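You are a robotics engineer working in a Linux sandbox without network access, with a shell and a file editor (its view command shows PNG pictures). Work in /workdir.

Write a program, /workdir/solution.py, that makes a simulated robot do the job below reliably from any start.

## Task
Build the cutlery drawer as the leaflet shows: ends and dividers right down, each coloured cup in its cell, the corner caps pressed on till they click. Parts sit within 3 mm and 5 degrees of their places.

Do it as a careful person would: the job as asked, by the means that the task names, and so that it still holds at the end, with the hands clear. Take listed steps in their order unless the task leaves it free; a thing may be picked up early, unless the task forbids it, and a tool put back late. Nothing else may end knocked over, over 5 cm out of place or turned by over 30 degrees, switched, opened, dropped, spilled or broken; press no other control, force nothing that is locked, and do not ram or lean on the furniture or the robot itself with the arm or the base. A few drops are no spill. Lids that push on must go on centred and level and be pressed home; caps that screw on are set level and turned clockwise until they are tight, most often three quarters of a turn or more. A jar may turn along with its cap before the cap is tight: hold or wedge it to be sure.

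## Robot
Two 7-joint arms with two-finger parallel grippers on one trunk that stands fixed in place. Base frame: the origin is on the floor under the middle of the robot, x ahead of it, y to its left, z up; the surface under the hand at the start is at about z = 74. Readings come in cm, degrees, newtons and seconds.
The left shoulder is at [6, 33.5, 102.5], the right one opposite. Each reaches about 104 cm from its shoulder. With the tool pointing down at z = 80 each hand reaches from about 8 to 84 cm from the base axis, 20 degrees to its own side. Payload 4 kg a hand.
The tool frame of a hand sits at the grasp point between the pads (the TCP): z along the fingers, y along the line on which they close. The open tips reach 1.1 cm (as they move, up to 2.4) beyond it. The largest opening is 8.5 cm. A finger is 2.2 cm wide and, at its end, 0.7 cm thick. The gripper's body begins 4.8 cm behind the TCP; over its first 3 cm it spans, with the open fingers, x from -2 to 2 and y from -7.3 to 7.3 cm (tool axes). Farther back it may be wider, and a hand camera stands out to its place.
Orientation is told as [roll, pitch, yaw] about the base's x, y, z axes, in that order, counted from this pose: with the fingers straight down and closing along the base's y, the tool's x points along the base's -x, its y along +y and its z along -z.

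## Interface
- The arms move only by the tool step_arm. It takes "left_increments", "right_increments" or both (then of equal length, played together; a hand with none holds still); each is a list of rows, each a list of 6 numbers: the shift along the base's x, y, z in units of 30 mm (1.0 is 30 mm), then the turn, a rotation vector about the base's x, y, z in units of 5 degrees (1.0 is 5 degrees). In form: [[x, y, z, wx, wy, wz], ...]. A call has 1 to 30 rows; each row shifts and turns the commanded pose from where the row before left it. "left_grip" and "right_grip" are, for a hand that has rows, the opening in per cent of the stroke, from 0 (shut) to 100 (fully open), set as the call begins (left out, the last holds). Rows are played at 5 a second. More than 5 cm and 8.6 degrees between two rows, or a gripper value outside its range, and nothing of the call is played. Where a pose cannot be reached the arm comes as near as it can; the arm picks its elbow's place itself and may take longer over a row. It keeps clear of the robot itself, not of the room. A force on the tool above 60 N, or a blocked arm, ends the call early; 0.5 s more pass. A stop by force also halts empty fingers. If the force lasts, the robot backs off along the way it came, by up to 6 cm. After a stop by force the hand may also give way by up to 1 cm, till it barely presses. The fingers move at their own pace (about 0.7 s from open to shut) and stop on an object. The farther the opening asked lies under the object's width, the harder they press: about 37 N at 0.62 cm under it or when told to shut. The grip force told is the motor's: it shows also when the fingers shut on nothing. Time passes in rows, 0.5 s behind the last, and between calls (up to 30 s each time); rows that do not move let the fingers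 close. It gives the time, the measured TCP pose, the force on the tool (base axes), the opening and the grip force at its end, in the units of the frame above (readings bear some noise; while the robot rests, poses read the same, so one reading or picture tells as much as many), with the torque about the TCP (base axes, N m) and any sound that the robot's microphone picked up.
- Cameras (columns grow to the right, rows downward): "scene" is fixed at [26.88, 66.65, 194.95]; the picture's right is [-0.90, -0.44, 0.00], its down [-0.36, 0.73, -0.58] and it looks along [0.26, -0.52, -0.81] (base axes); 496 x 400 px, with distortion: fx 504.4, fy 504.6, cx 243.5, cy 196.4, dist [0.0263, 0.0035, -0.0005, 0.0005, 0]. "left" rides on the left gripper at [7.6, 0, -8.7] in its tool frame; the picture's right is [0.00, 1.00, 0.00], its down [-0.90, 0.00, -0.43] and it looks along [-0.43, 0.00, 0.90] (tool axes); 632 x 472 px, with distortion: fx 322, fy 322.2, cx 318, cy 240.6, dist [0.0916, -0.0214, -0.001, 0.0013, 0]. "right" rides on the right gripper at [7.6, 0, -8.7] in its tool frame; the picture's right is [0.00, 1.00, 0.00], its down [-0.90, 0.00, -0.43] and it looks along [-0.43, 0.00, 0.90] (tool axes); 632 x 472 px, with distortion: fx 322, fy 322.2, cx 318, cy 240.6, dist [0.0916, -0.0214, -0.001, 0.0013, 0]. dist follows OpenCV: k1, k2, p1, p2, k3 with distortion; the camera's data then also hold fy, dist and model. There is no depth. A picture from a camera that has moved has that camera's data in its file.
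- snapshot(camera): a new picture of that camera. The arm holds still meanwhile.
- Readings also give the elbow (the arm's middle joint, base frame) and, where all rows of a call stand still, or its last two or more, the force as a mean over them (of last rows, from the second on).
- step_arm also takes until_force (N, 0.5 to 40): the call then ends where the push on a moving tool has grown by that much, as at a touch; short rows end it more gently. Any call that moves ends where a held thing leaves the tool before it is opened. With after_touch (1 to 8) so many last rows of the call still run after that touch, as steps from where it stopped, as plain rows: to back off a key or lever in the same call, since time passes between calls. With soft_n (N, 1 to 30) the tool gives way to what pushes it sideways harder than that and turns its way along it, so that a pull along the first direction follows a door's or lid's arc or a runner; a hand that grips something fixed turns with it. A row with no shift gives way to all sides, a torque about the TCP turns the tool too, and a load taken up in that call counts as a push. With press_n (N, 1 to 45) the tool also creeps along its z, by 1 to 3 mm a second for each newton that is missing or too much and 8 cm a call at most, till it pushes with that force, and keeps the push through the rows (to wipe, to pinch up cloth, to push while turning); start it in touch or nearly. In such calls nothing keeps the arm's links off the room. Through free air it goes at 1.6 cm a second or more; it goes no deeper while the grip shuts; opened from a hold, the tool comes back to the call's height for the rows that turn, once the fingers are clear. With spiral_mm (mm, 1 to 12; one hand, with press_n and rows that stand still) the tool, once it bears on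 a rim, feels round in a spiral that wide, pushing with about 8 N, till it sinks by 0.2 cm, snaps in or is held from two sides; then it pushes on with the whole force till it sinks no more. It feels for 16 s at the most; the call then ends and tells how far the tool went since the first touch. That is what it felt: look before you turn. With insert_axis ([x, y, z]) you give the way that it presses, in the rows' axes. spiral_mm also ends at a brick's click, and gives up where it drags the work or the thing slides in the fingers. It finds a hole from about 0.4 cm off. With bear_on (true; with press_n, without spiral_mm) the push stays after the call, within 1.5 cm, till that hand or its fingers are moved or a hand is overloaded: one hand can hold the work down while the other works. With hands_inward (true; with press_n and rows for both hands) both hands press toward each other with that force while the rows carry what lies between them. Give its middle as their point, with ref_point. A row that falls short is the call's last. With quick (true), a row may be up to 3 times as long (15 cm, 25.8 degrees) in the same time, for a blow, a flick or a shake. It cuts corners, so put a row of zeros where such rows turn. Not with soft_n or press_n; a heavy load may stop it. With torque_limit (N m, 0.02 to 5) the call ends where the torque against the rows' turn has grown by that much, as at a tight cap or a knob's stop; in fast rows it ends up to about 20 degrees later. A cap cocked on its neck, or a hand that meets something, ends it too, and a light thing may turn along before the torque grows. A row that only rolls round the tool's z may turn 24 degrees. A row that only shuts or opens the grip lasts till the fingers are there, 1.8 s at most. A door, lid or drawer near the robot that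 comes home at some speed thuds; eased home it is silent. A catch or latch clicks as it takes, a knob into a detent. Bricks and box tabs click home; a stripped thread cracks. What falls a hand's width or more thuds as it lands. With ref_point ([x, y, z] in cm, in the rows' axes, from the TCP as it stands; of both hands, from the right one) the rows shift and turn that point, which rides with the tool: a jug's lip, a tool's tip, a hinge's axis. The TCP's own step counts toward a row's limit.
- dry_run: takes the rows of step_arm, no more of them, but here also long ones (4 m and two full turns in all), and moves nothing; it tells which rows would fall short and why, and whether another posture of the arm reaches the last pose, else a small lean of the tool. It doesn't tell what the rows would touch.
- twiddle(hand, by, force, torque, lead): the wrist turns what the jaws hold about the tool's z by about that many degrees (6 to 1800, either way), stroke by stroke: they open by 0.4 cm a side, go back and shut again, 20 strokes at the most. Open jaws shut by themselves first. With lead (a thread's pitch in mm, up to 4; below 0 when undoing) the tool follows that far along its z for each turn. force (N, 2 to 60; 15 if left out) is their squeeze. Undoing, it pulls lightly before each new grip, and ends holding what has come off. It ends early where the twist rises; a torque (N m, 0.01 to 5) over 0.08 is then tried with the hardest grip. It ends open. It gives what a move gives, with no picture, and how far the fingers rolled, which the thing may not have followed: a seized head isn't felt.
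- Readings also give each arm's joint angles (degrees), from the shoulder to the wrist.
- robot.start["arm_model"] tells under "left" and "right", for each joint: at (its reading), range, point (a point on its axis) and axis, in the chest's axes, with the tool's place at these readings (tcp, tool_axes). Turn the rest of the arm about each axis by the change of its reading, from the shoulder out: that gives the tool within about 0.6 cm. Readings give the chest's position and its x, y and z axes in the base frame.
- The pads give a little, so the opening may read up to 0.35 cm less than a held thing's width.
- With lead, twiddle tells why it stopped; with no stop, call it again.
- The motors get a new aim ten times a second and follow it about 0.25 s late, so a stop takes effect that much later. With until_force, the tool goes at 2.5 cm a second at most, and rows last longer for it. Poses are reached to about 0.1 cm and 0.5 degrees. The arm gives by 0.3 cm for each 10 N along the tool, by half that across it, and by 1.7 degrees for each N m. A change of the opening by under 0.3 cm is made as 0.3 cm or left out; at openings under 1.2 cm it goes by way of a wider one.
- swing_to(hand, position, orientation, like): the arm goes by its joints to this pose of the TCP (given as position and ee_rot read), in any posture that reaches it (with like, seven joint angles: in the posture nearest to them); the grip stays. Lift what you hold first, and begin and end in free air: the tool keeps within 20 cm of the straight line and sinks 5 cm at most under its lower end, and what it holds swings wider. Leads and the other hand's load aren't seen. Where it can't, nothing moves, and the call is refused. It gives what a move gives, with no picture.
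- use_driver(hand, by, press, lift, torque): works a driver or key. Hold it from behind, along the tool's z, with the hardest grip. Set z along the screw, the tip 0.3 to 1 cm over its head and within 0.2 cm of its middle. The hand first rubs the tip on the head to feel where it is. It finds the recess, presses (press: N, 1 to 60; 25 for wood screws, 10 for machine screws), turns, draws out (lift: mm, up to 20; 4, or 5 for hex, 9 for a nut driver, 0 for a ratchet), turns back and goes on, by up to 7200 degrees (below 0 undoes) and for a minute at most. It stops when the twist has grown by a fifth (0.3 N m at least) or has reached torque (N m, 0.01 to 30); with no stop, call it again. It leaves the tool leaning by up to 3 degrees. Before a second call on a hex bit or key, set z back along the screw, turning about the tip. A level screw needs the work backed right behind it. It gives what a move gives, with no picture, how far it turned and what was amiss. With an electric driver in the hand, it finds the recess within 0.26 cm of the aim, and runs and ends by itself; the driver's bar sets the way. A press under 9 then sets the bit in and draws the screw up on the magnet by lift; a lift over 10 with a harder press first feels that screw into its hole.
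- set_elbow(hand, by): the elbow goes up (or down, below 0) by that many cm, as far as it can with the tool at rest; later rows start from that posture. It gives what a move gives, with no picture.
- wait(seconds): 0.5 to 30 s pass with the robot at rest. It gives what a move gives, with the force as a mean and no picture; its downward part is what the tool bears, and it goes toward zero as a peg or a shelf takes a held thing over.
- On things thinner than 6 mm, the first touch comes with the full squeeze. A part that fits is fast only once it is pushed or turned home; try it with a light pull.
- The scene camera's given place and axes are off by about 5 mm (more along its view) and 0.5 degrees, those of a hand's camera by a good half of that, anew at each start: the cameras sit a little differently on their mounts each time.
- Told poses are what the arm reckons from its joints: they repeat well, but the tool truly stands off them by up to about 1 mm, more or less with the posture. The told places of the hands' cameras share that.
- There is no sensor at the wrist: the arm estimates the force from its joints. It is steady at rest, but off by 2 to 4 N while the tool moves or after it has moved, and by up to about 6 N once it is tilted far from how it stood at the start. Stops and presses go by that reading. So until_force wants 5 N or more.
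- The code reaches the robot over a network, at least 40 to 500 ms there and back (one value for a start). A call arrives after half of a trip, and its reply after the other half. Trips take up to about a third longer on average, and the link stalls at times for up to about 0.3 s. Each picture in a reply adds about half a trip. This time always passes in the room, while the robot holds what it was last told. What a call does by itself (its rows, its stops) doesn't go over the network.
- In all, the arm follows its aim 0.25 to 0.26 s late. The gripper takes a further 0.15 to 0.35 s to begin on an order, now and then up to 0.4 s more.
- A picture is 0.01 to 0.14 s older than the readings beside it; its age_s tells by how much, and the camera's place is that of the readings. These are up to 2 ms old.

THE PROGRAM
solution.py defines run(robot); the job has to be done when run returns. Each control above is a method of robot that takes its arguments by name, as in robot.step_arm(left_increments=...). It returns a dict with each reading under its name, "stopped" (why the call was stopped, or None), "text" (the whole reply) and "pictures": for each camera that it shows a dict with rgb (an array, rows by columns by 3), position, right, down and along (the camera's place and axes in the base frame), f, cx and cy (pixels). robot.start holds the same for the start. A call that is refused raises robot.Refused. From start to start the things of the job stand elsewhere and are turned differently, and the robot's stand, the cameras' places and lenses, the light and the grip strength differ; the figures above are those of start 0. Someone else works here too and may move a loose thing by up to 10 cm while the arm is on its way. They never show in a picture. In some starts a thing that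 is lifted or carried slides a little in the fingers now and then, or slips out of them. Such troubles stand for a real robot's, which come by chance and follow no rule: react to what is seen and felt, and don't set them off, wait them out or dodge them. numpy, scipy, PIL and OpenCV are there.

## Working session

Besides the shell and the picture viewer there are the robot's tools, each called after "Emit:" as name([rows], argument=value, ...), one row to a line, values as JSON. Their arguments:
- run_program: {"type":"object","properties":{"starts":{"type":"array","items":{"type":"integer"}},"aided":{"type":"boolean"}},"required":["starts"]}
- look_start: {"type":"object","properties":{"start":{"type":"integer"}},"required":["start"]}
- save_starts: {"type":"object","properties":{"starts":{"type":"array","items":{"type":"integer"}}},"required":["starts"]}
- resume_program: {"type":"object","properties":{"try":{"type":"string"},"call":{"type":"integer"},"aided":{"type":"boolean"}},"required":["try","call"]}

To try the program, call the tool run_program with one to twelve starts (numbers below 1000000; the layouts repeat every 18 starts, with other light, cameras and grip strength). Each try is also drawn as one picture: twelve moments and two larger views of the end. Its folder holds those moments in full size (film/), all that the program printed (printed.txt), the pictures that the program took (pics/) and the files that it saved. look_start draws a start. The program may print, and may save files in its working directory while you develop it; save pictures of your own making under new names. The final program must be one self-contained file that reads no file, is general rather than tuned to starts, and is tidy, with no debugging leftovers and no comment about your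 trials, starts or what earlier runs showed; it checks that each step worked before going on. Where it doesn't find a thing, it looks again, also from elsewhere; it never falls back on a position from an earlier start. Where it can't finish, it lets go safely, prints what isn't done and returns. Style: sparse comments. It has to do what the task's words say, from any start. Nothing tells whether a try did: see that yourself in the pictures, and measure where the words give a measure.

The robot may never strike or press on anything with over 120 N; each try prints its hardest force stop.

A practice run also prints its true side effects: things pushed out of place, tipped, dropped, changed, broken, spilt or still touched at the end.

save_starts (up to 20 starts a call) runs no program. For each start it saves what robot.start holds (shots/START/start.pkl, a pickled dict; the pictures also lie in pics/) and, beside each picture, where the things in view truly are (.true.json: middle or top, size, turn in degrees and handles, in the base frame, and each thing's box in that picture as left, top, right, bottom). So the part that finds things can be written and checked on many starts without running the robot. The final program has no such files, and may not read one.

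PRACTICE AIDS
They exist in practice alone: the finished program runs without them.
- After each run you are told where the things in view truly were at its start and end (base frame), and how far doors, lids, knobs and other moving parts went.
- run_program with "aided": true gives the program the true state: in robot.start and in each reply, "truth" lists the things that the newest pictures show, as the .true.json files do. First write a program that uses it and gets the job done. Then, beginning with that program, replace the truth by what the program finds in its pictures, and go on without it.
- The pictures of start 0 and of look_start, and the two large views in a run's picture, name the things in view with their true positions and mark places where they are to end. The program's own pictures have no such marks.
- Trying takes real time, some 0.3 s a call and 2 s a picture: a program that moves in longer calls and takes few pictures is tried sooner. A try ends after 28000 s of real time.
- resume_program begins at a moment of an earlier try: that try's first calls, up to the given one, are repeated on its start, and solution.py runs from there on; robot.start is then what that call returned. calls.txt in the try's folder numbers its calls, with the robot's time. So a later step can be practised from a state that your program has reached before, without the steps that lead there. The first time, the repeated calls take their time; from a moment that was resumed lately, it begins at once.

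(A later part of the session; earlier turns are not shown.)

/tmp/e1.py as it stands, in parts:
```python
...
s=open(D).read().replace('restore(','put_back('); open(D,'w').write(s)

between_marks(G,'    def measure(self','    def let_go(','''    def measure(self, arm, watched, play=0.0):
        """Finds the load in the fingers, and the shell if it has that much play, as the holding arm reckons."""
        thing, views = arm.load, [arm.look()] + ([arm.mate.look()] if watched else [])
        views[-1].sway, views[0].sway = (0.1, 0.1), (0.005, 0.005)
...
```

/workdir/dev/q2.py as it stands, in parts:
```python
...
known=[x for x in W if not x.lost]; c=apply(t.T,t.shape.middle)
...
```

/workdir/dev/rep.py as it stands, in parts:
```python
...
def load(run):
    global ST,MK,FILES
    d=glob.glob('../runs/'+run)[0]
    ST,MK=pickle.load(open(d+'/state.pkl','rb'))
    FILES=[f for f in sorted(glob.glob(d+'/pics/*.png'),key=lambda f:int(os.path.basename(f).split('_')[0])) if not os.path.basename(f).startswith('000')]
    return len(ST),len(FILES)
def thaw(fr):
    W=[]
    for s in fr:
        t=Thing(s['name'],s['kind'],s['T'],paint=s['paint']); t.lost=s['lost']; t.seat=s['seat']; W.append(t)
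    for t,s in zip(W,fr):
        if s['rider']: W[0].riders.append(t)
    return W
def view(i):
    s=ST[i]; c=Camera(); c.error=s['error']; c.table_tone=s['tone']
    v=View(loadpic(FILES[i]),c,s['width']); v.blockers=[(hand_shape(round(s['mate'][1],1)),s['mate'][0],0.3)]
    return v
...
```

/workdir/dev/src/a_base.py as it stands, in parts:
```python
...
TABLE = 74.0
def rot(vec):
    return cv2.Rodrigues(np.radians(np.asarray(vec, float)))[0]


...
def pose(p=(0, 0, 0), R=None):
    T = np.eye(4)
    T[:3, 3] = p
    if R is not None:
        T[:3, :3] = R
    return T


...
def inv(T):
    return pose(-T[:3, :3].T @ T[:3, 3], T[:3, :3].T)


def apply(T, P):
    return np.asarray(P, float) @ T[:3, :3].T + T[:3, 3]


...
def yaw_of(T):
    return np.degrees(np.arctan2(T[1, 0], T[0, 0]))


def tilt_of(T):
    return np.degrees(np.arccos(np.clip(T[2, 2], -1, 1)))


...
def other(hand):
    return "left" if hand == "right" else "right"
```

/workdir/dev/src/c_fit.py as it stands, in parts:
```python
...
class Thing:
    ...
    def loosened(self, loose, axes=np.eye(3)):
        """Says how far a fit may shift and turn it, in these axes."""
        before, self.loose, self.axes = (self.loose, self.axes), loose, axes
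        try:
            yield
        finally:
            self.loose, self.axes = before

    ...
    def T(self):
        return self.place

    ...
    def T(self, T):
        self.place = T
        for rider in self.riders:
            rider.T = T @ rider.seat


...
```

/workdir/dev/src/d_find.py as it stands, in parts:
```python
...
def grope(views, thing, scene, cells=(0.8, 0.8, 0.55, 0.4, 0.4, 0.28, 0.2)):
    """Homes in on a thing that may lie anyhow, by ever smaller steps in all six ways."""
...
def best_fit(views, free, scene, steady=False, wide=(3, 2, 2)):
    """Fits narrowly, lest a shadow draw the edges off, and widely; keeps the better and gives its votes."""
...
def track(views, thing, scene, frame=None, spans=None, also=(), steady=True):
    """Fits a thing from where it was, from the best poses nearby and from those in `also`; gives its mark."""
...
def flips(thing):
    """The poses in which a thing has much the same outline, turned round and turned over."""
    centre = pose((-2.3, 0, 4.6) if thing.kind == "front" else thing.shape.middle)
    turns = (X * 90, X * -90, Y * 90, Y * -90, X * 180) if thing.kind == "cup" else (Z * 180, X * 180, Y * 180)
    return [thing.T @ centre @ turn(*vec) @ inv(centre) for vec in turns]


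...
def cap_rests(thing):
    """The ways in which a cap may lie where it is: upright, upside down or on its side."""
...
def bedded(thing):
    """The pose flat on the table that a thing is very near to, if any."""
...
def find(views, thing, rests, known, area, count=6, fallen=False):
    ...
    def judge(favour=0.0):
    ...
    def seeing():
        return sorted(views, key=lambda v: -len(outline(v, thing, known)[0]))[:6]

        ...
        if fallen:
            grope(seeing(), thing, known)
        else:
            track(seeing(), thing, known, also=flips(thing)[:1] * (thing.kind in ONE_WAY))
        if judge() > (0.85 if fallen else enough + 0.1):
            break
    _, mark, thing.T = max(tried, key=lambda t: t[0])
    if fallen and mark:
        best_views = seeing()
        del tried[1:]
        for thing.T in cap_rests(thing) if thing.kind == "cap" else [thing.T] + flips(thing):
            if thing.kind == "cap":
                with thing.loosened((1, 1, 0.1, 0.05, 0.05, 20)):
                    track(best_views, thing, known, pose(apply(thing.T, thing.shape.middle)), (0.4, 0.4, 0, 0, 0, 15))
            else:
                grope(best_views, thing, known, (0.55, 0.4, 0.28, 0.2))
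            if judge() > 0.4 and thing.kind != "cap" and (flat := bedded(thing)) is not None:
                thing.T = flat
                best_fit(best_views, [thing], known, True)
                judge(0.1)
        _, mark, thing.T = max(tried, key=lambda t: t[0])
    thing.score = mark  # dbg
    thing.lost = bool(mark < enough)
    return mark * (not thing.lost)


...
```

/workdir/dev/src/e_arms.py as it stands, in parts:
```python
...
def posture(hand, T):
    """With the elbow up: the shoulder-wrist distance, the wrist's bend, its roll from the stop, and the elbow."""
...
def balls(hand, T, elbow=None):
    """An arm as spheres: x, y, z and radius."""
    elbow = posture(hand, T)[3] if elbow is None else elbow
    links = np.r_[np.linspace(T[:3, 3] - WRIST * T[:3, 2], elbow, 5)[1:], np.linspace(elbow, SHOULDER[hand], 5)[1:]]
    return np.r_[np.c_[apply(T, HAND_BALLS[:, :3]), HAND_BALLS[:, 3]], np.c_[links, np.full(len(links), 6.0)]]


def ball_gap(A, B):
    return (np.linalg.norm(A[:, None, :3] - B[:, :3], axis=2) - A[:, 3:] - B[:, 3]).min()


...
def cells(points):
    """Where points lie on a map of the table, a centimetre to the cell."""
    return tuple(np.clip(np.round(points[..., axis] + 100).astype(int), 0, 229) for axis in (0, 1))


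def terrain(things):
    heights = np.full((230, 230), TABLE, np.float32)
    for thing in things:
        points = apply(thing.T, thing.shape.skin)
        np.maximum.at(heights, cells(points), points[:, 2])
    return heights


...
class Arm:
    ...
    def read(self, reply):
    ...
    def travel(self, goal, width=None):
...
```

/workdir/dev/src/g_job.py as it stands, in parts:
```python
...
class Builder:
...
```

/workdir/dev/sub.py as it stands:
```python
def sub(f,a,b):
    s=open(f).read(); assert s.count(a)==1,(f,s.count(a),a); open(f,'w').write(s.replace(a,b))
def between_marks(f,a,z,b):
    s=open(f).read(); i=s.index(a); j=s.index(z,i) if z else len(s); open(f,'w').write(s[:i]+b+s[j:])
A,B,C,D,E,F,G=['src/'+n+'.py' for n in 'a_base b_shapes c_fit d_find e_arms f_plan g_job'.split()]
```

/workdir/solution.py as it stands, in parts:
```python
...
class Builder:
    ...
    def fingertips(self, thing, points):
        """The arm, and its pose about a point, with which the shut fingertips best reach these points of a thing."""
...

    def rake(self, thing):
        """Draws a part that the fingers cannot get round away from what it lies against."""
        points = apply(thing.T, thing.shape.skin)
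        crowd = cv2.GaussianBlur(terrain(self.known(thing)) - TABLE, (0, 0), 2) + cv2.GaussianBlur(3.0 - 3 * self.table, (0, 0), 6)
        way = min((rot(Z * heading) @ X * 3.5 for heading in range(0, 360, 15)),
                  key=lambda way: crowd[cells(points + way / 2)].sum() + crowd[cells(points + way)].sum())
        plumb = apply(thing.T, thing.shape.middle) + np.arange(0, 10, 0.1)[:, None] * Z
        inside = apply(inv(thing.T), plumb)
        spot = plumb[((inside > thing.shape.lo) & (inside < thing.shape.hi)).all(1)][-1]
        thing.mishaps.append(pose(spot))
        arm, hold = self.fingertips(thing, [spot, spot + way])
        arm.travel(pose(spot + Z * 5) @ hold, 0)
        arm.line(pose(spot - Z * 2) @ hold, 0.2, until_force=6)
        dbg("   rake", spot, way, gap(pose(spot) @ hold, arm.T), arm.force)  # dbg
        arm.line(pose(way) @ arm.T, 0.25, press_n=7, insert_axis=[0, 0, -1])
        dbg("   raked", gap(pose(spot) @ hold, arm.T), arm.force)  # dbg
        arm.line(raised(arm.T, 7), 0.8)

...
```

```bash
cd /workdir/runs && grep -n -A60 "^== 3 " 047_start90/log.txt | cut -c1-200 | head -75; echo; grep -n -A75 "^== 2 " 047_start86/log.txt | cut -c1-220 | uniq -f1 -c | head -70
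```

```text
75:== 3 a cross divider clock 263.2 cpu 65
76-   search 50 5 cross divider 0.72 [ 61.46 -53.49  74.3 ] -24.71 90.0
77-   search 55 10 cross divider 0.73 [ 61.47 -53.43  74.29] 155.24 90.0
78- plan a cross divider inf left seat 0.6 False
79-!! there is no way to bring the cross divider to its place
80-== 4 a cross divider clock 356.6 cpu 144
81-   search 61 6 cross divider 0.0
82-   search 67 12 cross divider 0.0
83-   search 79 24 cross divider 0.0
84- plan a cross divider 0.0 right seat 0.6 [ 70.81 -22.79  74.84]
85-   seen 80 cross divider [ 66.47 -46.25  74.51] 155.17 0.95
86-   seen 81 cross divider [ 66.47 -46.22  74.51] 155.2 0.97
87-   round [-0.07 -0.02 -0.01  0.29  0.21 -0.3 ]
88-   gripped 0.59 0.6
89-   seen 83 shell [ 70.96 -10.78  74.06] -90.48 0.98
90-   in hand 0.91 [ 0.04 -0.01 -0.05 -0.12  0.26 -0.  ] [ 0.02 -0.    0.11  0.04 -0.06  0.13] [ 70.95 -10.78  74.06]
91-   at 8.89 8.79 0.2 [ 0.09  0.13 -8.84  0.32 -0.29  0.28]
92-   seen 85 shell [ 70.98 -10.78  74.06] -90.48 0.98
93-   in hand 0.91 [ 0.   -0.01  0.   -0.05  0.06  0.01] [ 0.05 -0.01  0.11  0.05 -0.05  0.14] [ 70.97 -10.78  74.06]
94-   at 7.55 7.49 0.04 [-0.    0.03 -7.52 -0.09 -0.17 -0.04]
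95-   in hand 0.91 [-0.   -0.   -0.02 -0.07 -0.04 -0.02] [ 0.04  0.01  0.1   0.04 -0.04  0.13] [ 70.96 -10.77  74.05]
96-   at 5.78 5.74 0.01 [ 0.01  0.   -5.76  0.04 -0.09 -0.02]
97-   in hand 0.93 [-0.02 -0.02  0.02 -0.21  0.09  0.01] [ 0.05 -0.    0.08 -0.04  0.01  0.12] [ 70.95 -10.81  74.01]
98-   at 2.52 2.47 0.01 [-0.    0.   -2.49  0.42  0.13 -0.05]
99-   in hand 0.94 [-0.04 -0.    0.04  0.08 -0.06 -0.07] [ 0.04 -0.06  0.06 -0.03 -0.    0.05] [ 70.95 -10.86  73.99]
100-   at 0.07 0.03 0.05 [ 0.02 -0.04 -0.05  0.19 -0.11 -0.06]
101-   seen 93 shell [ 70.94 -10.78  73.99] -90.57 0.97
102-   inspect cross divider 0.95 0.0 0.02 [-0.    0.01 -0.01  0.1   0.04 -0.02]
103-== 5 a cross divider clock 658.8 cpu 392
104-   search 99 6 cross divider 0.0
105-   search 105 12 cross divider 0.0
106-   search 117 24 cross divider 0.0
107-!! the cross divider is not to be found
108-== 6 a cross divider clock 853.1 cpu 633
109-   search 123 6 cross divider 0.0
110-   search 129 12 cross divider 0.0
111-   search 141 24 cross divider 0.0
112-!! the cross divider is not to be found
113-== 7 a cross divider clock 1067.3 cpu 874
114-   search 147 6 cross divider 0.0
115-   search 153 12 cross divider 0.0
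116-   search 165 24 cross divider 0.0
117-!! the cross divider is not to be found
118-== 8 a cross divider clock 1282.5 cpu 1111
119-   search 171 6 cross divider 0.0
120-   search 177 12 cross divider 0.0
121-   search 189 24 cross divider 0.0
122-!! the cross divider is not to be found
123-== 9 a cross divider clock 1496.5 cpu 1375
124-   search 195 6 cross divider 0.0
125-   search 201 12 cross divider 0.0
126-   search 213 24 cross divider 0.0
127-!! the cross divider is not to be found
128-== 10 a cross divider clock 1710.7 cpu 1599
129-   search 219 6 cross divider 0.0
130-   search 225 12 cross divider 0.0
131-   search 237 24 cross divider 0.0
132-!! the cross divider is not to be found
133-== 11 a cross divider clock 1924.3 cpu 1859
134-   search 243 6 cross divider 0.0
135-   search 249 12 cross divider 0.0

      1 67:== 2 a cross divider clock 282.0 cpu 63
      1 68- plan a cross divider 1.38 right seat 0.6 [66.72 11.98 74.83]
      1 69-!! the right hand has no free way
      1 70-== 3 a cross divider clock 287.6 cpu 68
      1 71- plan a cross divider 1.38 right seat 0.6 [66.72 11.98 74.83]
      1 72-!! the right hand has no free way
      1 73-== 4 a cross divider clock 287.6 cpu 73
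      1 74- plan a cross divider 2.17 right seat 0.6 [66.72 11.98 74.83]
      1 75-!! the right hand has no free way
      1 76-== 5 a cross divider clock 287.6 cpu 80
      1 77- plan a cross divider 2.46 right seat 0.6 [66.72 11.98 74.83]
      1 78-!! the right hand has no free way
      1 79-== 6 a cross divider clock 287.6 cpu 84
      1 80- plan a cross divider 3.06 right seat 0.6 [66.72 11.98 74.83]
      1 81-!! the right hand has no free way
      1 82-== 7 a cross divider clock 287.6 cpu 92
      1 83- plan a cross divider 3.16 right seat 0.6 [66.72 11.98 74.83]
      1 84-!! the right hand has no free way
      1 85-== 8 a cross divider clock 287.6 cpu 98
      1 86- plan a cross divider 3.61 right seat 0.6 [66.72 11.98 74.83]
      1 87-!! the right hand has no free way
      1 88-== 9 a cross divider clock 287.6 cpu 103
      1 89- plan a cross divider 3.61 right seat 0.6 [66.72 11.98 74.83]
      1 90-   seen 44 cross divider [ 58.2  -44.35  74.47] 161.41 0.85
      1 91-   seen 45 cross divider [ 58.19 -44.35  74.47] 161.41 0.89
      1 92-   round [-0.08 -0.02 -0.02  0.08 -0.02  0.2 ]
      1 93-   gripped 0.61 0.6
      1 94-   seen 47 shell [68.14  0.06 73.94] 96.71 0.9
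      1 95-   in hand 0.83 [-0.   -0.02 -0.02 -0.25  0.06  0.01] [ 0.05 -0.09  0.01 -0.02  0.05 -0.  ] [68.14  0.06 73.94]
      1 96-   at 9.03 8.97 0.24 [ 0.07 -0.22 -9.    0.04  0.18  0.08]
      1 97-   seen 49 shell [68.18  0.07 73.94] 96.74 0.92
      1 98-   in hand 0.85 [ 0.01  0.01  0.   -0.02 -0.06  0.06] [ 0.08 -0.09  0.01 -0.01  0.03  0.02] [68.19  0.07 73.94]
      1 99-   at 7.56 7.47 0.04 [ 0.03  0.03 -7.52 -0.18 -0.26 -0.01]
      1 100-   in hand 0.88 [-0.02 -0.01 -0.   -0.15  0.    0.04] [ 0.07 -0.1   0.03  0.01  0.06  0.01] [68.16  0.06 73.95]
      1 101-   at 5.84 5.78 0.05 [-0.02  0.05 -5.81  0.23  0.22 -0.02]
      1 102-   in hand 0.92 [ 0.   -0.02  0.01 -0.29 -0.1   0.14] [ 0.07 -0.12  0.04 -0.01  0.09  0.05] [68.17  0.06 73.96]
      1 103-   at 2.54 2.44 0.08 [-0.05  0.04 -2.49  0.58  0.36 -0.14]
      1 104-   in hand 0.9 [-0.03  0.    0.04 -0.01 -0.09 -0.02] [ 0.06 -0.12  0.06 -0.05  0.04  0.01] [68.16  0.03 74.01]
      1 105-   at 0.01 0.01 0.04 [ 0.01 -0.01 -0.01  0.02  0.02 -0.16]
      1 106-   seen 57 shell [68.14  0.13 73.96] 96.72 0.92
      1 107-   inspect cross divider 0.94 -0.0 0.03 [-0.01  0.02 -0.01  0.22  0.06 -0.01]
      1 108-== 10 a cross divider clock 397.9 cpu 121
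      1 109- plan a cross divider 3.98 right seat 0.6 [67.5   5.59 74.75]
      1 110-   seen 58 cross divider [ 59.68 -40.07  74.49] -18.64 0.7
      1 111-   seen 59 cross divider [ 59.69 -40.07  74.5 ] -18.65 0.84
      1 112-   round [-0.   -0.02  0.04 -0.13  0.26  0.02]
      1 113-   gripped 0.61 0.6
      1 114-   seen 61 shell [68.15  0.07 74.01] 96.78 0.91
      1 115-   in hand 0.84 [ 0.02 -0.05  0.02 -0.61  0.24  0.11] [ 0.02 -0.13  0.04 -0.04  0.04  0.07] [68.14  0.07 74.01]
      1 116-   at 8.88 8.79 0.08 [-0.05  0.05 -8.84  0.46 -0.21  0.09]
      1 117-   seen 63 shell [68.14  0.05 74.02] 96.77 0.9
      1 118-   in hand 0.9 [-0.   -0.    0.02 -0.09  0.   -0.08] [ 0.01 -0.16  0.04 -0.03  0.02  0.06] [68.14  0.04 74.02]
      1 119-   at 7.51 7.5 0.06 [-0.03 -0.02 -7.51  0.1   0.03  0.16]
      1 120-   in hand 0.94 [-0.02 -0.   -0.03 -0.02 -0.06 -0.08] [-0.03 -0.11  0.03 -0.03  0.03  0.03] [68.1   0.07 74.02]
      1 121-   at 5.8 5.78 0.1 [-0.    0.07 -5.79  0.08  0.05 -0.2 ]
      1 122-   in hand 0.92 [-0.01 -0.01  0.02 -0.08  0.02 -0.02] [ 0.   -0.15  0.05 -0.05  0.05  0.  ] [68.11  0.03 74.04]
      1 123-   at 2.49 2.4 0.04 [-0.04  0.02 -2.44  0.13 -0.25  0.  ]
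      1 124-   in hand 0.91 [-0.02  0.04 -0.05  0.34  0.15  0.04] [-0.01 -0.11  0.01 -0.05  0.04 -0.01] [68.08  0.08 74.01]
      1 125-   at -0.01 -0.02 0.01 [ 0.01  0.01  0.02 -0.41 -0.09 -0.  ]
      1 126-   seen 71 shell [68.12  0.13 74.  ] 96.75 0.91
      1 127-   inspect cross divider 0.9 0.0 0.01 [-0.    0.01  0.   -0.06 -0.02  0.  ]
      1 128-== 11 a long divider clock 469.8 cpu 138
      1 129- plan a long divider 0.13 right seat 0.6 [64.95 -0.25 74.8 ]
      1 130-   seen 72 long divider [47.47 -9.39 74.48] -79.85 0.82
      1 131-   seen 73 long divider [47.49 -9.39 74.48] -79.72 0.86
      1 132-   round [-0.02 -0.05 -0.04  0.12 -0.09  0.18]
      1 133-   gripped 0.61 0.6
      1 134-   seen 75 shell [68.11  0.09 74.  ] 96.75 0.95
      1 135-   in hand 0.93 [ 0.03  0.1  -0.02 -0.13 -0.46  0.07] [-0.01 -0.08 -0.01 -0.04  0.05  0.05] [68.11  0.08 74.  ]
      1 136-   at 8.92 8.8 0.39 [-0.18 -0.28 -8.86  0.13  0.38  0.26]
```

```bash
cd /workdir/runs && sed -n 40,68p 047_start86/log.txt | cut -c1-200; sed -n 60,76p 047_start90/log.txt | cut -c1-220; cat ../dev/rep.py; cat ../dev/q2.py; cat ../dev/q5.py
```

```text
 plan the front 9.58 left table 1.6 [68. 40. 74.]
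   seen 26 front [76.11 26.98 73.97] -87.36 0.97
   seen 27 front [76.08 26.97 73.97] -87.31 0.95
   round [ 0.01 -0.    0.04 -0.22 -0.01  0.03]
   gripped 1.59 1.6
   in hand 0.72 [-0.07  0.03 -0.05  0.04  0.08 -0.04] [-0.07 -0.03 -0.01 -0.08  0.08  0.03] [68.13  0.05 74.  ]
    left 197.8 stopped in row 10 (left hand): force  [-0.3  1.7 -1.3] 1.59
   down [ 0.03 -0.05 -0.13 -0.11 -0.05  0.26]
 plan the front 4.54 left seat 1.6 [ 70.34 -18.42  74.8 ]
   seen 30 front [68.01 40.09 73.98] 40.12 0.95
   seen 31 front [68.02 40.06 73.98] 40.1 0.94
   round [-0.02  0.08  0.07  0.17 -0.18 -0.22]
   gripped 1.59 1.6
   seen 33 shell [68.1   0.09 74.01] 96.74 0.89
   in hand 0.85 [ 0.76  0.   -0.17  0.12 -4.91  0.09] [ 0.02  0.05 -0.   -0.01 -0.02 -0.05] [68.15  0.11 73.99]
   at 9.48 7.8 0.73 [-0.65  0.23 -8.64 -0.35  4.98 -0.08]
   seen 35 shell [68.12  0.09 74.03] 96.76 0.91
   in hand 0.86 [-0.04 -0.01 -0.   -0.   -0.   -0.01] [ 0.02  0.05  0.02 -0.02 -0.03 -0.04] [68.15  0.1  74.02]
   at 7.61 7.56 0.09 [ 0.06 -0.06 -7.59 -0.18  0.14 -0.09]
   in hand 0.91 [ 0.01 -0.01 -0.   -0.06 -0.15 -0.06] [-0.    0.02  0.01 -0.03 -0.04 -0.06] [68.14  0.08 74.03]
   at 5.77 5.75 0.07 [-0.04  0.07 -5.76  0.34 -0.04  0.  ]
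   in hand 0.92 [ 0.04 -0.02  0.01 -0.21 -0.19 -0.03] [ 0.01  0.05  0.02 -0.03 -0.02 -0.02] [68.14  0.07 74.03]
   at 2.44 2.34 0.05 [-0.04 -0.03 -2.39  0.22  0.33  0.  ]
   in hand 0.89 [-0.01 -0.   -0.01 -0.04 -0.15 -0.11] [-0.    0.03  0.02 -0.   -0.02 -0.03] [68.12  0.07 74.03]
   at -0.04 -0.07 0.02 [ 0.01 -0.01  0.05  0.06  0.09 -0.04]
   seen 43 shell [68.11  0.09 74.01] 96.78 0.92
   inspect front 0.89 0.02 0.06 [-0.01 -0.06  0.01 -0.14  0.03  0.02]
== 2 a cross divider clock 282.0 cpu 63
 plan a cross divider 1.38 right seat 0.6 [66.72 11.98 74.83]
   in hand 0.97 [ 0.    0.06 -0.06  0.41 -0.06  0.04] [ 0.    0.   -0.03  0.05  0.02 -0.01] [ 70.93 -10.83  74.01]
   at 2.43 2.41 0.09 [ 0.   -0.09 -2.42 -0.38 -0.08 -0.04]
   in hand 0.96 [-0.02  0.02 -0.03  0.17  0.13 -0.03] [ 0.02 -0.02 -0.04  0.03 -0.01  0.01] [ 70.96 -10.89  73.98]
   at -0.06 -0.08 0.12 [ 0.04 -0.1   0.07 -0.07 -0.06 -0.07]
   seen 43 shell [ 70.94 -10.83  74.02] -90.52 0.98
   inspect front 0.96 -0.01 0.01 [ 0.    0.01 -0.02  0.13  0.05 -0.  ]
== 2 a cross divider clock 239.5 cpu 64
 plan a cross divider 0.0 right seat 0.6 [ 70.81 -22.79  74.84]
   seen 44 cross divider [ 64.54 -50.33  74.5 ] 155.04 0.94
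   seen 45 cross divider [ 64.52 -50.32  74.5 ] 155.06 0.96
   round [-0.06 -0.05  0.   -0.5   0.14 -0.03]
   gripped 0.59 0.6
    right 263.2 stopped in row 6 (right hand): the held thing left the tool; the commanded pose is now the measured one  [-1.  -0.2 -1. ] 0.0
    dropped at [ 64.96 -48.38  82.05]
!! the cross divider slipped out
== 3 a cross divider clock 263.2 cpu 65
   search 50 5 cross divider 0.72 [ 61.46 -53.49  74.3 ] -24.71 90.0
exec(open('off.py').read())
def load(run):
    global ST,MK,FILES
    d=glob.glob('../runs/'+run)[0]
    ST,MK=pickle.load(open(d+'/state.pkl','rb'))
    FILES=[f for f in sorted(glob.glob(d+'/pics/*.png'),key=lambda f:int(os.path.basename(f).split('_')[0])) if not os.path.basename(f).startswith('000')]
    return len(ST),len(FILES)
def thaw(fr):
    W=[]
    for s in fr:
        t=Thing(s['name'],s['kind'],s['T'],paint=s['paint']); t.lost=s['lost']; t.seat=s['seat']; W.append(t)
    for t,s in zip(W,fr):
        if s['rider']: W[0].riders.append(t)
    return W
def view(i):
    s=ST[i]; c=Camera(); c.error=s['error']; c.table_tone=s['tone']
    v=View(loadpic(FILES[i]),c,s['width']); v.blockers=[(hand_shape(round(s['mate'][1],1)),s['mate'][0],0.3)]
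    return v
def crop(v,things,scene,at,size=150,scale=3):
    im=overlay(v,things,scene,scale)[::-1,::-1]; u=(v.project(np.array([at]))[0][0]*scale).astype(int); h=int(size*scale/2)
    im=cv2.copyMakeBorder(im,h,h,h,h,cv2.BORDER_CONSTANT); u=np.clip(u,0,(632*scale-1,472*scale-1)).astype(int)
    return np.ascontiguousarray(im[u[1]:u[1]+2*h,u[0]:u[0]+2*h][::-1,::-1])
# replay a search: q2.py RUN "[views]" name
exec(open('rep.py').read())
DEBUG=True
load(sys.argv[1]); idx=eval(sys.argv[2]); views=[view(i) for i in idx]
W=thaw(ST[idx[-1]]['things']); t=[x for x in W if x.lost and x.T is not None and x.name==sys.argv[3]][0]
known=[x for x in W if not x.lost]; c=apply(t.T,t.shape.middle)
t0=time.time(); B0=[w.T for w in known]; follow_knocks(views,known,apply(shift(z=TABLE-t.T[2,3])@t.T,t.shape.skin[::9])); print([(w.name,w.lost,gap(b,w.T).round(1)) for w,b in zip(known,B0) if norm(gap(b,w.T))>0.1 or w.lost]); known=[w for w in known if not w.lost]
m=find(views,t,tumbles(t,len(views)>6),known,c[:2,None]+(-24,24),12,True)
print(m,apply(t.T,t.shape.middle),yaw_of(t.T),tilt_of(t.T),time.time()-t0)
# whole pictures: q5.py "[(run,i),...]"
exec(open('rep.py').read())
ims=[]
for run,i in eval(sys.argv[1]):
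    load(run); im=np.ascontiguousarray(view(i).picture['rgb'].astype(np.uint8)[::-1,::-1]); cv2.putText(im,f'{run} {i}',(5,20),0,0.7,(255,0,0),2); ims.append(im)
while len(ims)%3: ims.append(ims[0]*0)
cv2.imwrite('../pics/z.png',np.vstack([np.hstack(ims[i:i+3]) for i in range(0,len(ims),3)])[...,::-1])
```

```bash
cd /workdir/dev && python3 q5.py "[('047_start90',i) for i in (45,46,47,48,49,50,56,57,58)]"; cat off.py | head -30; cat > /tmp/y.py <<'E'
exec(open('rep.py').read())
load('047_start90')
for k in (2,3,4,5):
    print(k,[(f['name'],f['lost'],f['T'][:3,3].round(1),round(yaw_of(f['T'])),round(tilt_of(f['T']))) for f in MK[k]['things'] if 'cross' in f['name'] or 'short' in f['name']])
for i in (45,50,51,55,56,61,62):
    print('v',i,[(f['name'],f['lost'],f['T'][:3,3].round(1),round(yaw_of(f['T'])),round(tilt_of(f['T']))) for f in ST[i]['things'] if 'cross' in f['name'] or 'short' in f['name']])
E
cp /tmp/y.py y.py; python3 y.py
```

```text
# offline helpers: exec the sources, load survey data with truth
import os
os.environ['OMP_NUM_THREADS']='1'; os.environ['OPENBLAS_NUM_THREADS']='1'
import glob
exec(''.join(open(f).read() for f in ['src/a_base.py','dbghead.py']+sorted(glob.glob('src/[b-z]_*.py'))))
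exec(open('dbg.py').read())
cv2.setNumThreads(1)
KIND={'drawer shell':'shell','drawer back':'back','cutlery drawer front':'front','cross divider':'cross','long divider':'long','drawer cup':'cup','corner cap':'cap','long stand':'long stand','short stand':'short stand'}
SURVEYS=sorted(glob.glob('../runs/01[89]_*')+glob.glob('../runs/020_*'),key=lambda d:int(d.split('start')[1])%18)
def truth(layout):
    th={}
    for f in sorted(glob.glob(f'../shots/{layout}/pics/*.true.json')):
        for t in json.load(open(f))['things']: th[(t['name'],tuple(t['centre']))]=t
    out=[]
    for a in th.values():
        k=KIND[a['name']]; T=standing(a['centre'][0],a['centre'][1],a['yaw'],a['foot_top_z'][0])
        if k=='front': T=T@shift(2.9)
        out.append(Thing(k,k,T))
    return out
def survey_views(d,first=1):
    cams={h:Camera() for h in HANDS}; vs=[]
    for f in sorted(glob.glob(d+'/pics/*.png')):
        h=f.split('_')[-1][:-4]
        if h=='scene' or int(os.path.basename(f)[:3])<first: continue
        vs.append(View(loadpic(f),cams[h],8.5)); vs[-1].file=f
        if not cams[h].error.any(): find_pads(vs[-1]); fit(vs[-1:],[],reaches=(3,2),calibrate=True)
    return vs[:8] if first else vs[:10]
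2 [('cross divider', False, array([ 64.6, -50.3,  74.5]), 155, 0), ('cross divider', False, array([ 66.4, -46.3,  74.5]), 155, 0), ('short stand', False, array([ 65.5, -48.3,  74. ]), 155, 0)]
3 [('cross divider', True, array([ 65. , -48.4,  82. ]), 157, 0), ('cross divider', False, array([ 66.4, -46.3,  74.5]), 155, 0), ('short stand', False, array([ 65.5, -48.3,  74. ]), 155, 0)]
4 [('cross divider', True, array([ 62.6, -50.9,  74.3]), 155, 90), ('cross divider', False, array([ 66.4, -46.3,  74.5]), 155, 0), ('short stand', False, array([ 65.7, -48.4,  74. ]), 155, 0)]
5 [('cross divider', True, array([ 62.6, -50.9,  74.3]), 155, 90), ('cross divider', False, array([ 70.8, -22.7,  74.8]), 179, 0), ('short stand', False, array([ 65.7, -48.3,  73.9]), 155, 0)]
v 45 [('cross divider', False, array([ 64.5, -50.3,  74.5]), 155, 0), ('cross divider', False, array([ 66.4, -46.3,  74.5]), 155, 0), ('short stand', False, array([ 65.5, -48.3,  74. ]), 155, 0)]
v 50 [('cross divider', True, array([ 65. , -48.4,  82. ]), 157, 0), ('cross divider', False, array([ 66.4, -46.3,  74.5]), 155, 0), ('short stand', False, array([ 65.5, -48.3,  74. ]), 155, 0)]
v 51 [('cross divider', False, array([ 62.6, -51. ,  74.3]), -25, 90), ('cross divider', False, array([ 66.4, -46.3,  74.5]), 155, 0), ('short stand', False, array([ 65.7, -48.4,  74. ]), 155, 0)]
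v 55 [('cross divider', False, array([ 62.6, -51. ,  74.3]), -25, 90), ('cross divider', False, array([ 66.4, -46.3,  74.5]), 155, 0), ('short stand', False, array([ 65.7, -48.4,  74. ]), 155, 0)]
v 56 [('cross divider', True, array([ 62.6, -50.9,  74.3]), 155, 90), ('cross divider', False, array([ 66.4, -46.3,  74.5]), 155, 0), ('short stand', False, array([ 65.7, -48.4,  74. ]), 155, 0)]
v 61 [('cross divider', True, array([ 62.6, -50.9,  74.3]), 155, 90), ('cross divider', False, array([ 66.4, -46.3,  74.5]), 155, 0), ('short stand', False, array([ 65.7, -48.4,  74. ]), 155, 0)]
v 62 [('cross divider', True, array([ 62.6, -50.9,  74.3]), 155, 90), ('cross divider', False, array([ 66.4, -46.3,  74.5]), 155, 0), ('short stand', False, array([ 65.7, -48.3,  73.9]), 155, 0)]
```

View /workdir/pics/z.png

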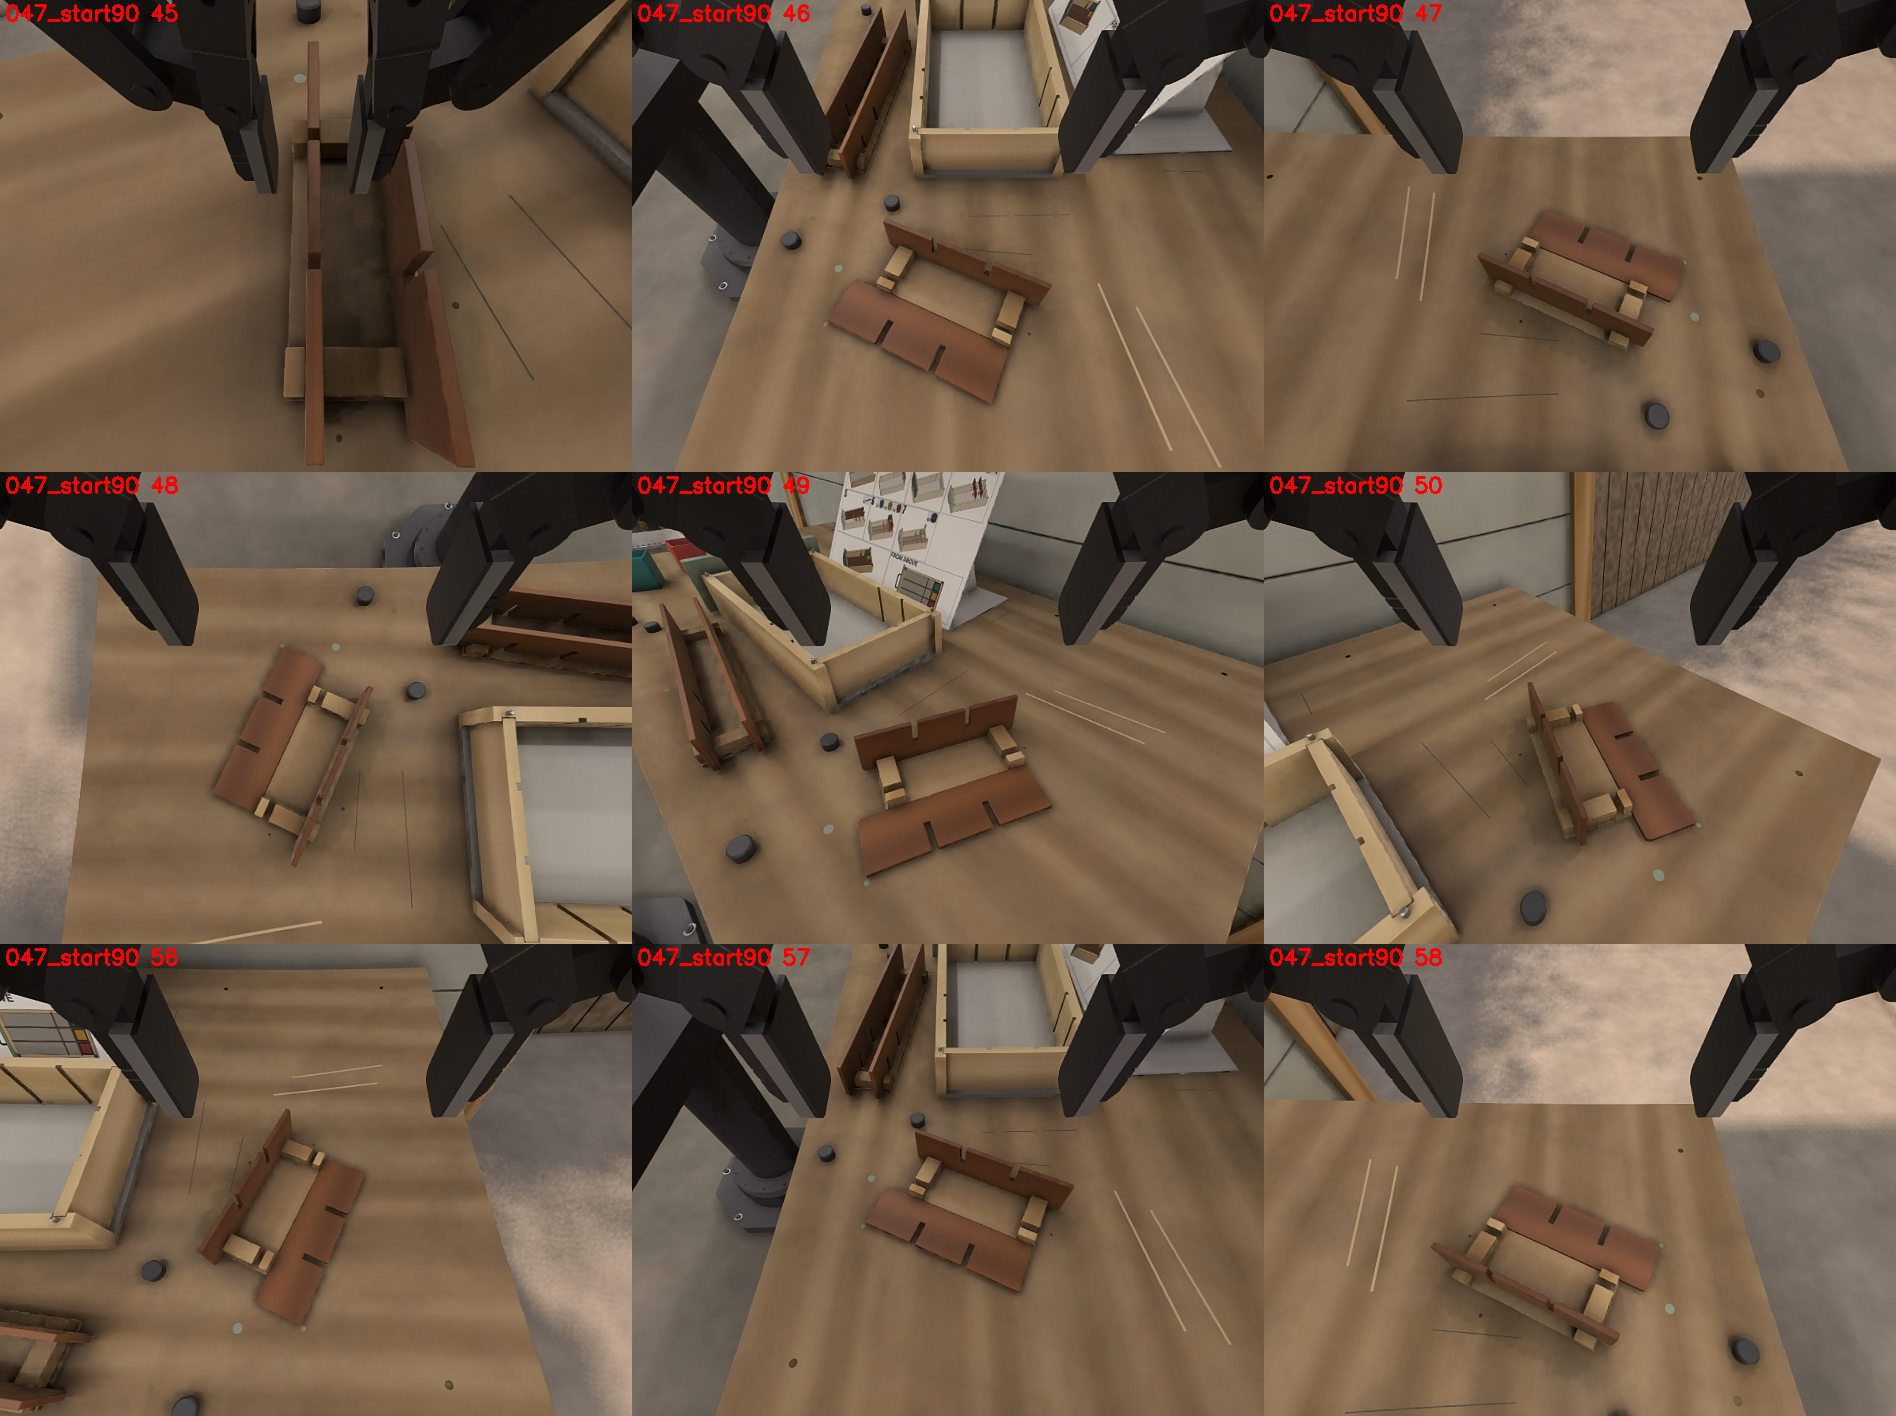

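```bash
cd /workdir/dev && cat > y.py <<'E'
exec(open('rep.py').read())
import traceback
load('047_start90')
class R:
    def __init__(s): s.start=pickle.load(open(glob.glob('../shots/*/start.pkl')[0],'rb'))
    def dry_run(s,**k): return {'text':''}
    class Refused(Exception): pass
    def step_arm(s,**k): raise SystemExit('moved')
b=Builder(R()); b.things+=thaw(MK[4]['things']); b.shell=b.things[0]; b.table=MK[4]['spots']
t=[x for x in b.things if x.lost][0]; t.lost=False
print(t.T)
try: b.rake(t)
except BaseException: traceback.print_exc()
E
python3 y.py; python3 q2.py 047_start90 "range(56,62)" "cross divider" | cut -c1-170
```

```text
[[ -0.908  -0.     -0.419  62.624]
 [  0.419   0.     -0.908 -50.934]
 [  0.     -1.     -0.     74.292]
 [  0.      0.      0.      1.   ]]
[]
   peaks cross divider [0.62  0.541 0.491 0.465 0.453 0.45  0.435 0.43  0.425 0.424 0.402 0.402]
        borrowed 173 546
      [ 61.476 -53.498  74.229] [155.35  90.41   0.78  -0.11   0.78]
        borrowed 177 365
      [ 61.47  -53.484  74.262] [155.45  89.91   0.58  -0.07   0.58]
        borrowed 176 338
      [ 61.467 -53.479  74.272] [155.55  90.47   0.55  -0.07   0.55]
        borrowed 173 374
      [ 61.469 -53.488  74.274] [155.39  89.86   0.6   -0.05   0.6 ]
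        borrowed 173 354
      [ 61.467 -53.484  74.268] [155.5   90.05   0.58  -0.05   0.58]
        borrowed 175 364
      [ 61.47  -53.485  74.259] [155.45  90.06   0.58  -0.07   0.58]
        borrowed 175 350
      [ 61.469 -53.48   74.258] [155.56  90.11   0.57  -0.08   0.57]
      [ 60.886 -55.093  75.993] [155.7   20.02   0.13  -0.83   0.13]
        borrowed 113 -126
      [ 55.282 -50.661  74.207] [155.51  89.69   0.    -0.14   0.  ]
      [ 67.674 -56.347  74.203] [154.98  91.38   0.37  -0.26   0.37]
        borrowed 175 368
      [ 61.471 -53.485  74.256] [155.46  90.03   0.59  -0.06   0.59]
        borrowed 175 357
      [ 61.466 -53.481  74.264] [155.54  90.11   0.58  -0.08   0.58]
      [ 60.867 -55.159  76.249] [155.23  16.04   0.23  -0.61   0.23]
      [ 60.962 -52.886  74.271] [155.08  93.22   0.27  -0.4    0.27]
      [ 61.739 -53.367  73.669] [-25.41  83.27   0.    -1.42   0.  ]
      [ 60.896 -53.484  74.408] [155.98 100.11   0.14  -0.72   0.14]
      [ 60.932 -53.485  74.205] [-23.77  94.43   0.15  -0.65   0.15]
0.0 [ 60.962 -52.886  74.271] 155.07746164949214 93.2155254641664 43.17845153808594Traceback (most recent call last):
  File "/workdir/dev/y.py", line 12, in <module>
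    try: b.rake(t)
         ~~~~~~^^^
  File "<string>", line 1991, in rake
  File "<string>", line 1979, in fingertips
Trouble: the fingertips cannot get at the cross divider
```

```bash
cd /workdir/dev && python3 - <<'E'
exec(open('sub.py').read())
sub(D,"""        best_views = seeing()
        del tried[1:]
        for thing.T in cap_rests(thing) if thing.kind == "cap" else [thing.T] + flips(thing):
            if thing.kind == "cap":
                with thing.loosened((1, 1, 0.1, 0.05, 0.05, 20)):
                    track(best_views, thing, known, pose(apply(thing.T, thing.shape.middle)), (0.4, 0.4, 0, 0, 0, 15))
            else:
                grope(best_views, thing, known, (0.55, 0.4, 0.28, 0.2))
            if judge() > 0.4 and thing.kind != "cap" and (flat := bedded(thing, known)) is not None:
                thing.T = flat
                best_fit(best_views, [thing], known, True)
                judge(0.1)
        _, mark, thing.T = max(tried, key=lambda t: t[0])
""","""        best_views = seeing()
        del tried[1:]
        if thing.kind == "cap":
            for thing.T in cap_rests(thing):
                with thing.loosened((1, 1, 0.1, 0.05, 0.05, 20)):
                    track(best_views, thing, known, pose(apply(thing.T, thing.shape.middle)), (0.4, 0.4, 0, 0, 0, 15))
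                judge()
        else:
            for thing.T, cells in itertools.product([thing.T] + flips(thing), ((), (0.55, 0.4, 0.28, 0.2))):
                grope(best_views, thing, known, cells)
                if judge() > 0.4 and (flat := bedded(thing, known)) is not None:
                    thing.T = flat
                    best_fit(best_views, [thing], known, True)
                    judge(0.1)
        _, mark, thing.T = max(tried, key=lambda t: t[0])
""")
between_marks(G,"    def rake(self, thing):","        arm.travel(pose(spot + Z * 5)",'''    def rake(self, thing):
        """Draws a part that the fingers cannot get round away from what it lies against."""
        points = apply(thing.T, thing.shape.skin)
        crowd = cv2.GaussianBlur(terrain(self.known(thing)) - TABLE, (0, 0), 2) - cv2.GaussianBlur(0.3 * self.table, (0, 0), 6)
        ways = sorted((rot(Z * heading) @ X * 3.5 for heading in range(0, 360, 15)),
                      key=lambda way: crowd[cells(points + way / 2)].sum() + crowd[cells(points + way)].sum())
        way = ways[2 * (len(thing.mishaps) // 3 % 4)]
        plumb = apply(thing.T, thing.shape.middle) + np.arange(0, 10, 0.1)[:, None] * Z
        inside = apply(inv(thing.T), plumb)
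        spot = plumb[((inside > thing.shape.lo) & (inside < thing.shape.hi)).all(1)][-1]
        thing.mishaps.append(pose(spot))
        arm, hold = self.fingertips(thing, [spot, spot + way])
''')
E
python3 y.py; python3 q2.py 047_start90 "range(56,62)" "cross divider" | cut -c1-170 | grep -v borrowed | tail -16; python3 q2.py 047_start90 "range(46,51)" "cross divider" | cut -c1-170 | grep -v borrowed | tail -3
```

```text
[[ -0.908  -0.     -0.419  62.624]
 [  0.419   0.     -0.908 -50.934]
 [  0.     -1.     -0.     74.292]
 [  0.      0.      0.      1.   ]]
      [ 61.471 -53.485  74.256] [155.46  90.03   0.59  -0.06   0.59]
      [ 61.466 -53.481  74.264] [155.54  90.11   0.58  -0.08   0.58]
      [ 60.867 -55.159  76.249] [155.23  16.04   0.23  -0.61   0.23]
      [ 61.475 -53.498  74.228] [155.38  90.39   0.77  -0.11   0.77]
      [ 61.47  -53.491  74.292] [155.36  89.97   0.84  -0.01   0.92]
      [ 60.962 -52.886  74.271] [155.08  93.22   0.27  -0.4    0.27]
      [ 61.475 -53.497  74.227] [-24.62  90.38   0.77  -0.11   0.77]
      [ 61.47  -53.491  74.292] [-24.63  89.97   0.84  -0.01   0.92]
      [ 61.739 -53.367  73.669] [-25.41  83.27   0.    -1.42   0.  ]
      [ 61.484 -53.496  74.216] [155.4   89.58   0.49  -0.12   0.49]
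      [ 61.474 -53.492  74.294] [155.37  90.03   0.62  -0.01   0.68]
      [ 60.896 -53.484  74.408] [155.98 100.11   0.14  -0.72   0.14]
      [ 61.484 -53.496  74.216] [-24.6   89.58   0.49  -0.12   0.49]
      [ 61.474 -53.492  74.294] [-24.63  90.03   0.62  -0.01   0.68]
      [ 60.932 -53.485  74.205] [-23.77  94.43   0.15  -0.65   0.15]
0.8395414347263539 [ 61.47  -53.491  74.292] -24.633484562771375 89.97423231864774 52.929521560668945
      [ 61.463 -53.499  74.281] [-24.65  90.02   0.51  -0.06   0.51]
      [ 61.462 -53.497  74.299] [-24.71  90.     0.47  -0.     0.52]
0.7183850057815667 [ 61.464 -53.492  74.302] -24.705540214160525 89.99845247157779 49.16854810714722Traceback (most recent call last):
  File "/workdir/dev/y.py", line 12, in <module>
    try: b.rake(t)
         ~~~~~~^^^
  File "<string>", line 1995, in rake
  File "<string>", line 1291, in travel
  File "<string>", line 1267, in follow
  File "<string>", line 1168, in play
  File "/workdir/dev/y.py", line 8, in step_arm
    def step_arm(s,**k): raise SystemExit('moved')
                         ^^^^^^^^^^^^^^^^^^^^^^^^^
SystemExit: moved
```

```bash
cd /workdir/dev && cat > y2.py <<'E'
exec(open('rep.py').read())
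load('047_start86')
s=ST[43]
print(s['hand'])
v=view(43); T={s['hand']:v.tool, other(s['hand']):s['mate'][0]}
for h in T: print(h,T[h][:3,3],T[h][:3,2],posture(h,T[h]))
print(ball_gap(balls('left',T['left']),balls('right',T['right'])))
E
python3 y2.py; ls tail*.py; sed -n 1,200p tail_drop.py 2>/dev/null
```

```text
right
right [ 63.477  -7.581 109.904] [ 0.359 -0.403 -0.842] (array(68.881), np.float64(93.3410039038793), np.float64(202.01109987950997), array([ 28.268, -15.057, 133.073]))
left [ 69.311 -19.749  93.183] [ 0.634  0.086 -0.769] (array(72.429), np.float64(71.3097141108048), np.float64(64.53225707028055), array([ 30.344,   2.345, 116.903]))
5.654205551135929
tail_drop.py
tail_dry.py
tail_inj.py
tail_rake.py
tail_res.py
tail_sw.py


def run(robot):
    b = Builder(robot); b.survey()
    rng = np.random.default_rng(int(abs(b.shell.T[0, 3]) * 1000))
    DROPS = []
    L, R = b.arms
    for k in (9, 11, 12, 6, 8, 2, 4, 0, 1):
        step = b.steps[k]
        try:
            loose = [t for t in b.things if t.paint == step.paint and not t.lost]
            goals = release_poses(loose[0], b.shell.T @ step.seat)
            move, thing = min(((plan(b.arms, t, goals), t) for t in loose), key=lambda m: m[0].cost)
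            if move.cost == np.inf:
                move = plan_relay(b.arms, thing, goals, b.spots)
            b.pick(move, thing); arm = move.arm
            if k == 9:
                T0 = arm.T
                s = SIDE[arm.hand]
                arm.travel(tool_pose((55, 8 * s, 108), 180 + 0 * s, (-60 * s, 0, 0)))
                c = apply(thing.T, (0, 0, 0.6))
                for el in (10, 30):
                    T = viewing(c, 90 * s, el, 20)
                    with contextlib.suppress(Trouble):
                        arm.mate.travel(T, OPEN); arm.mate.look(); dbg('underside', len(STATES) - 1, c)
                arm.mate.park(); arm.travel(T0)
            path = arm.route(raised(move.goal, 9 if k < 9 else 3) @ arm.hold, arm.width)
            n = min(int(rng.integers(3, 8)), len(path) - 3)
            arm.play(path[:n - 2]); arm.load = None; thing.lost = True
            at = path[n] @ inv(arm.hold)
            arm.play(path[n - 2:n + 3], arm.width + 1.5)
            arm.line(within_reach(arm.hand, raised(arm.T, 8)))
            centre = np.r_[at[:2, 3], TABLE + 2]; first = len(STATES)
            for a in sorted(b.arms, key=lambda a: norm(SHOULDER[a.hand] - centre))[:1]:
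                a.mate.park()
                for heading, el in ((0, 60), (90, 60), (-90, 60), (180, 80), (45 * SIDE[a.hand], 45), (-45 * SIDE[a.hand], 45)):
                    T = viewing(centre, heading, el, 36)
                    p = strain(a.hand, T) < np.inf and a.route(T, OPEN)
                    if p and a.follow(p + [T], OPEN): a.look()
            DROPS.append((b.things.index(thing), at, first, len(STATES))); pickle.dump(DROPS, open('drops.pkl', 'wb'))
            dbg('dropped', step.name, n, at[:3, 3], first, len(STATES), arm.heard); arm.heard = ''
        except Trouble as t:
            dbg('!!', t)
            for a in b.arms:
                if a.load: a.load.lost = True; a.load = None; a.grip(OPEN)
    for a in b.arms: a.park()
    for d, lean in ((12, 45), (7, 45), (5, 45), (3.5, 45), (3.5, 35), (3.5, 25)):
        TL = tool_pose((55 + d / 2, 0.5, 105), 180, (-lean, 0, 0)); TR = tool_pose((55 - d / 2, -0.5, 105), 90, (lean, 0, 0))
        if d == 12:
            L.travel(TL @ shift(z=-12), 7.5); R.travel(TR @ shift(z=-12), 2.2)
        L.line(TL, 1.0, 2, until_force=10); R.line(TR, 1.0, 2, until_force=10)
        dbg('meet', d, lean, gap(TL, L.T), gap(TR, R.T), L.force, R.force, L.apart([L.T]))
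```

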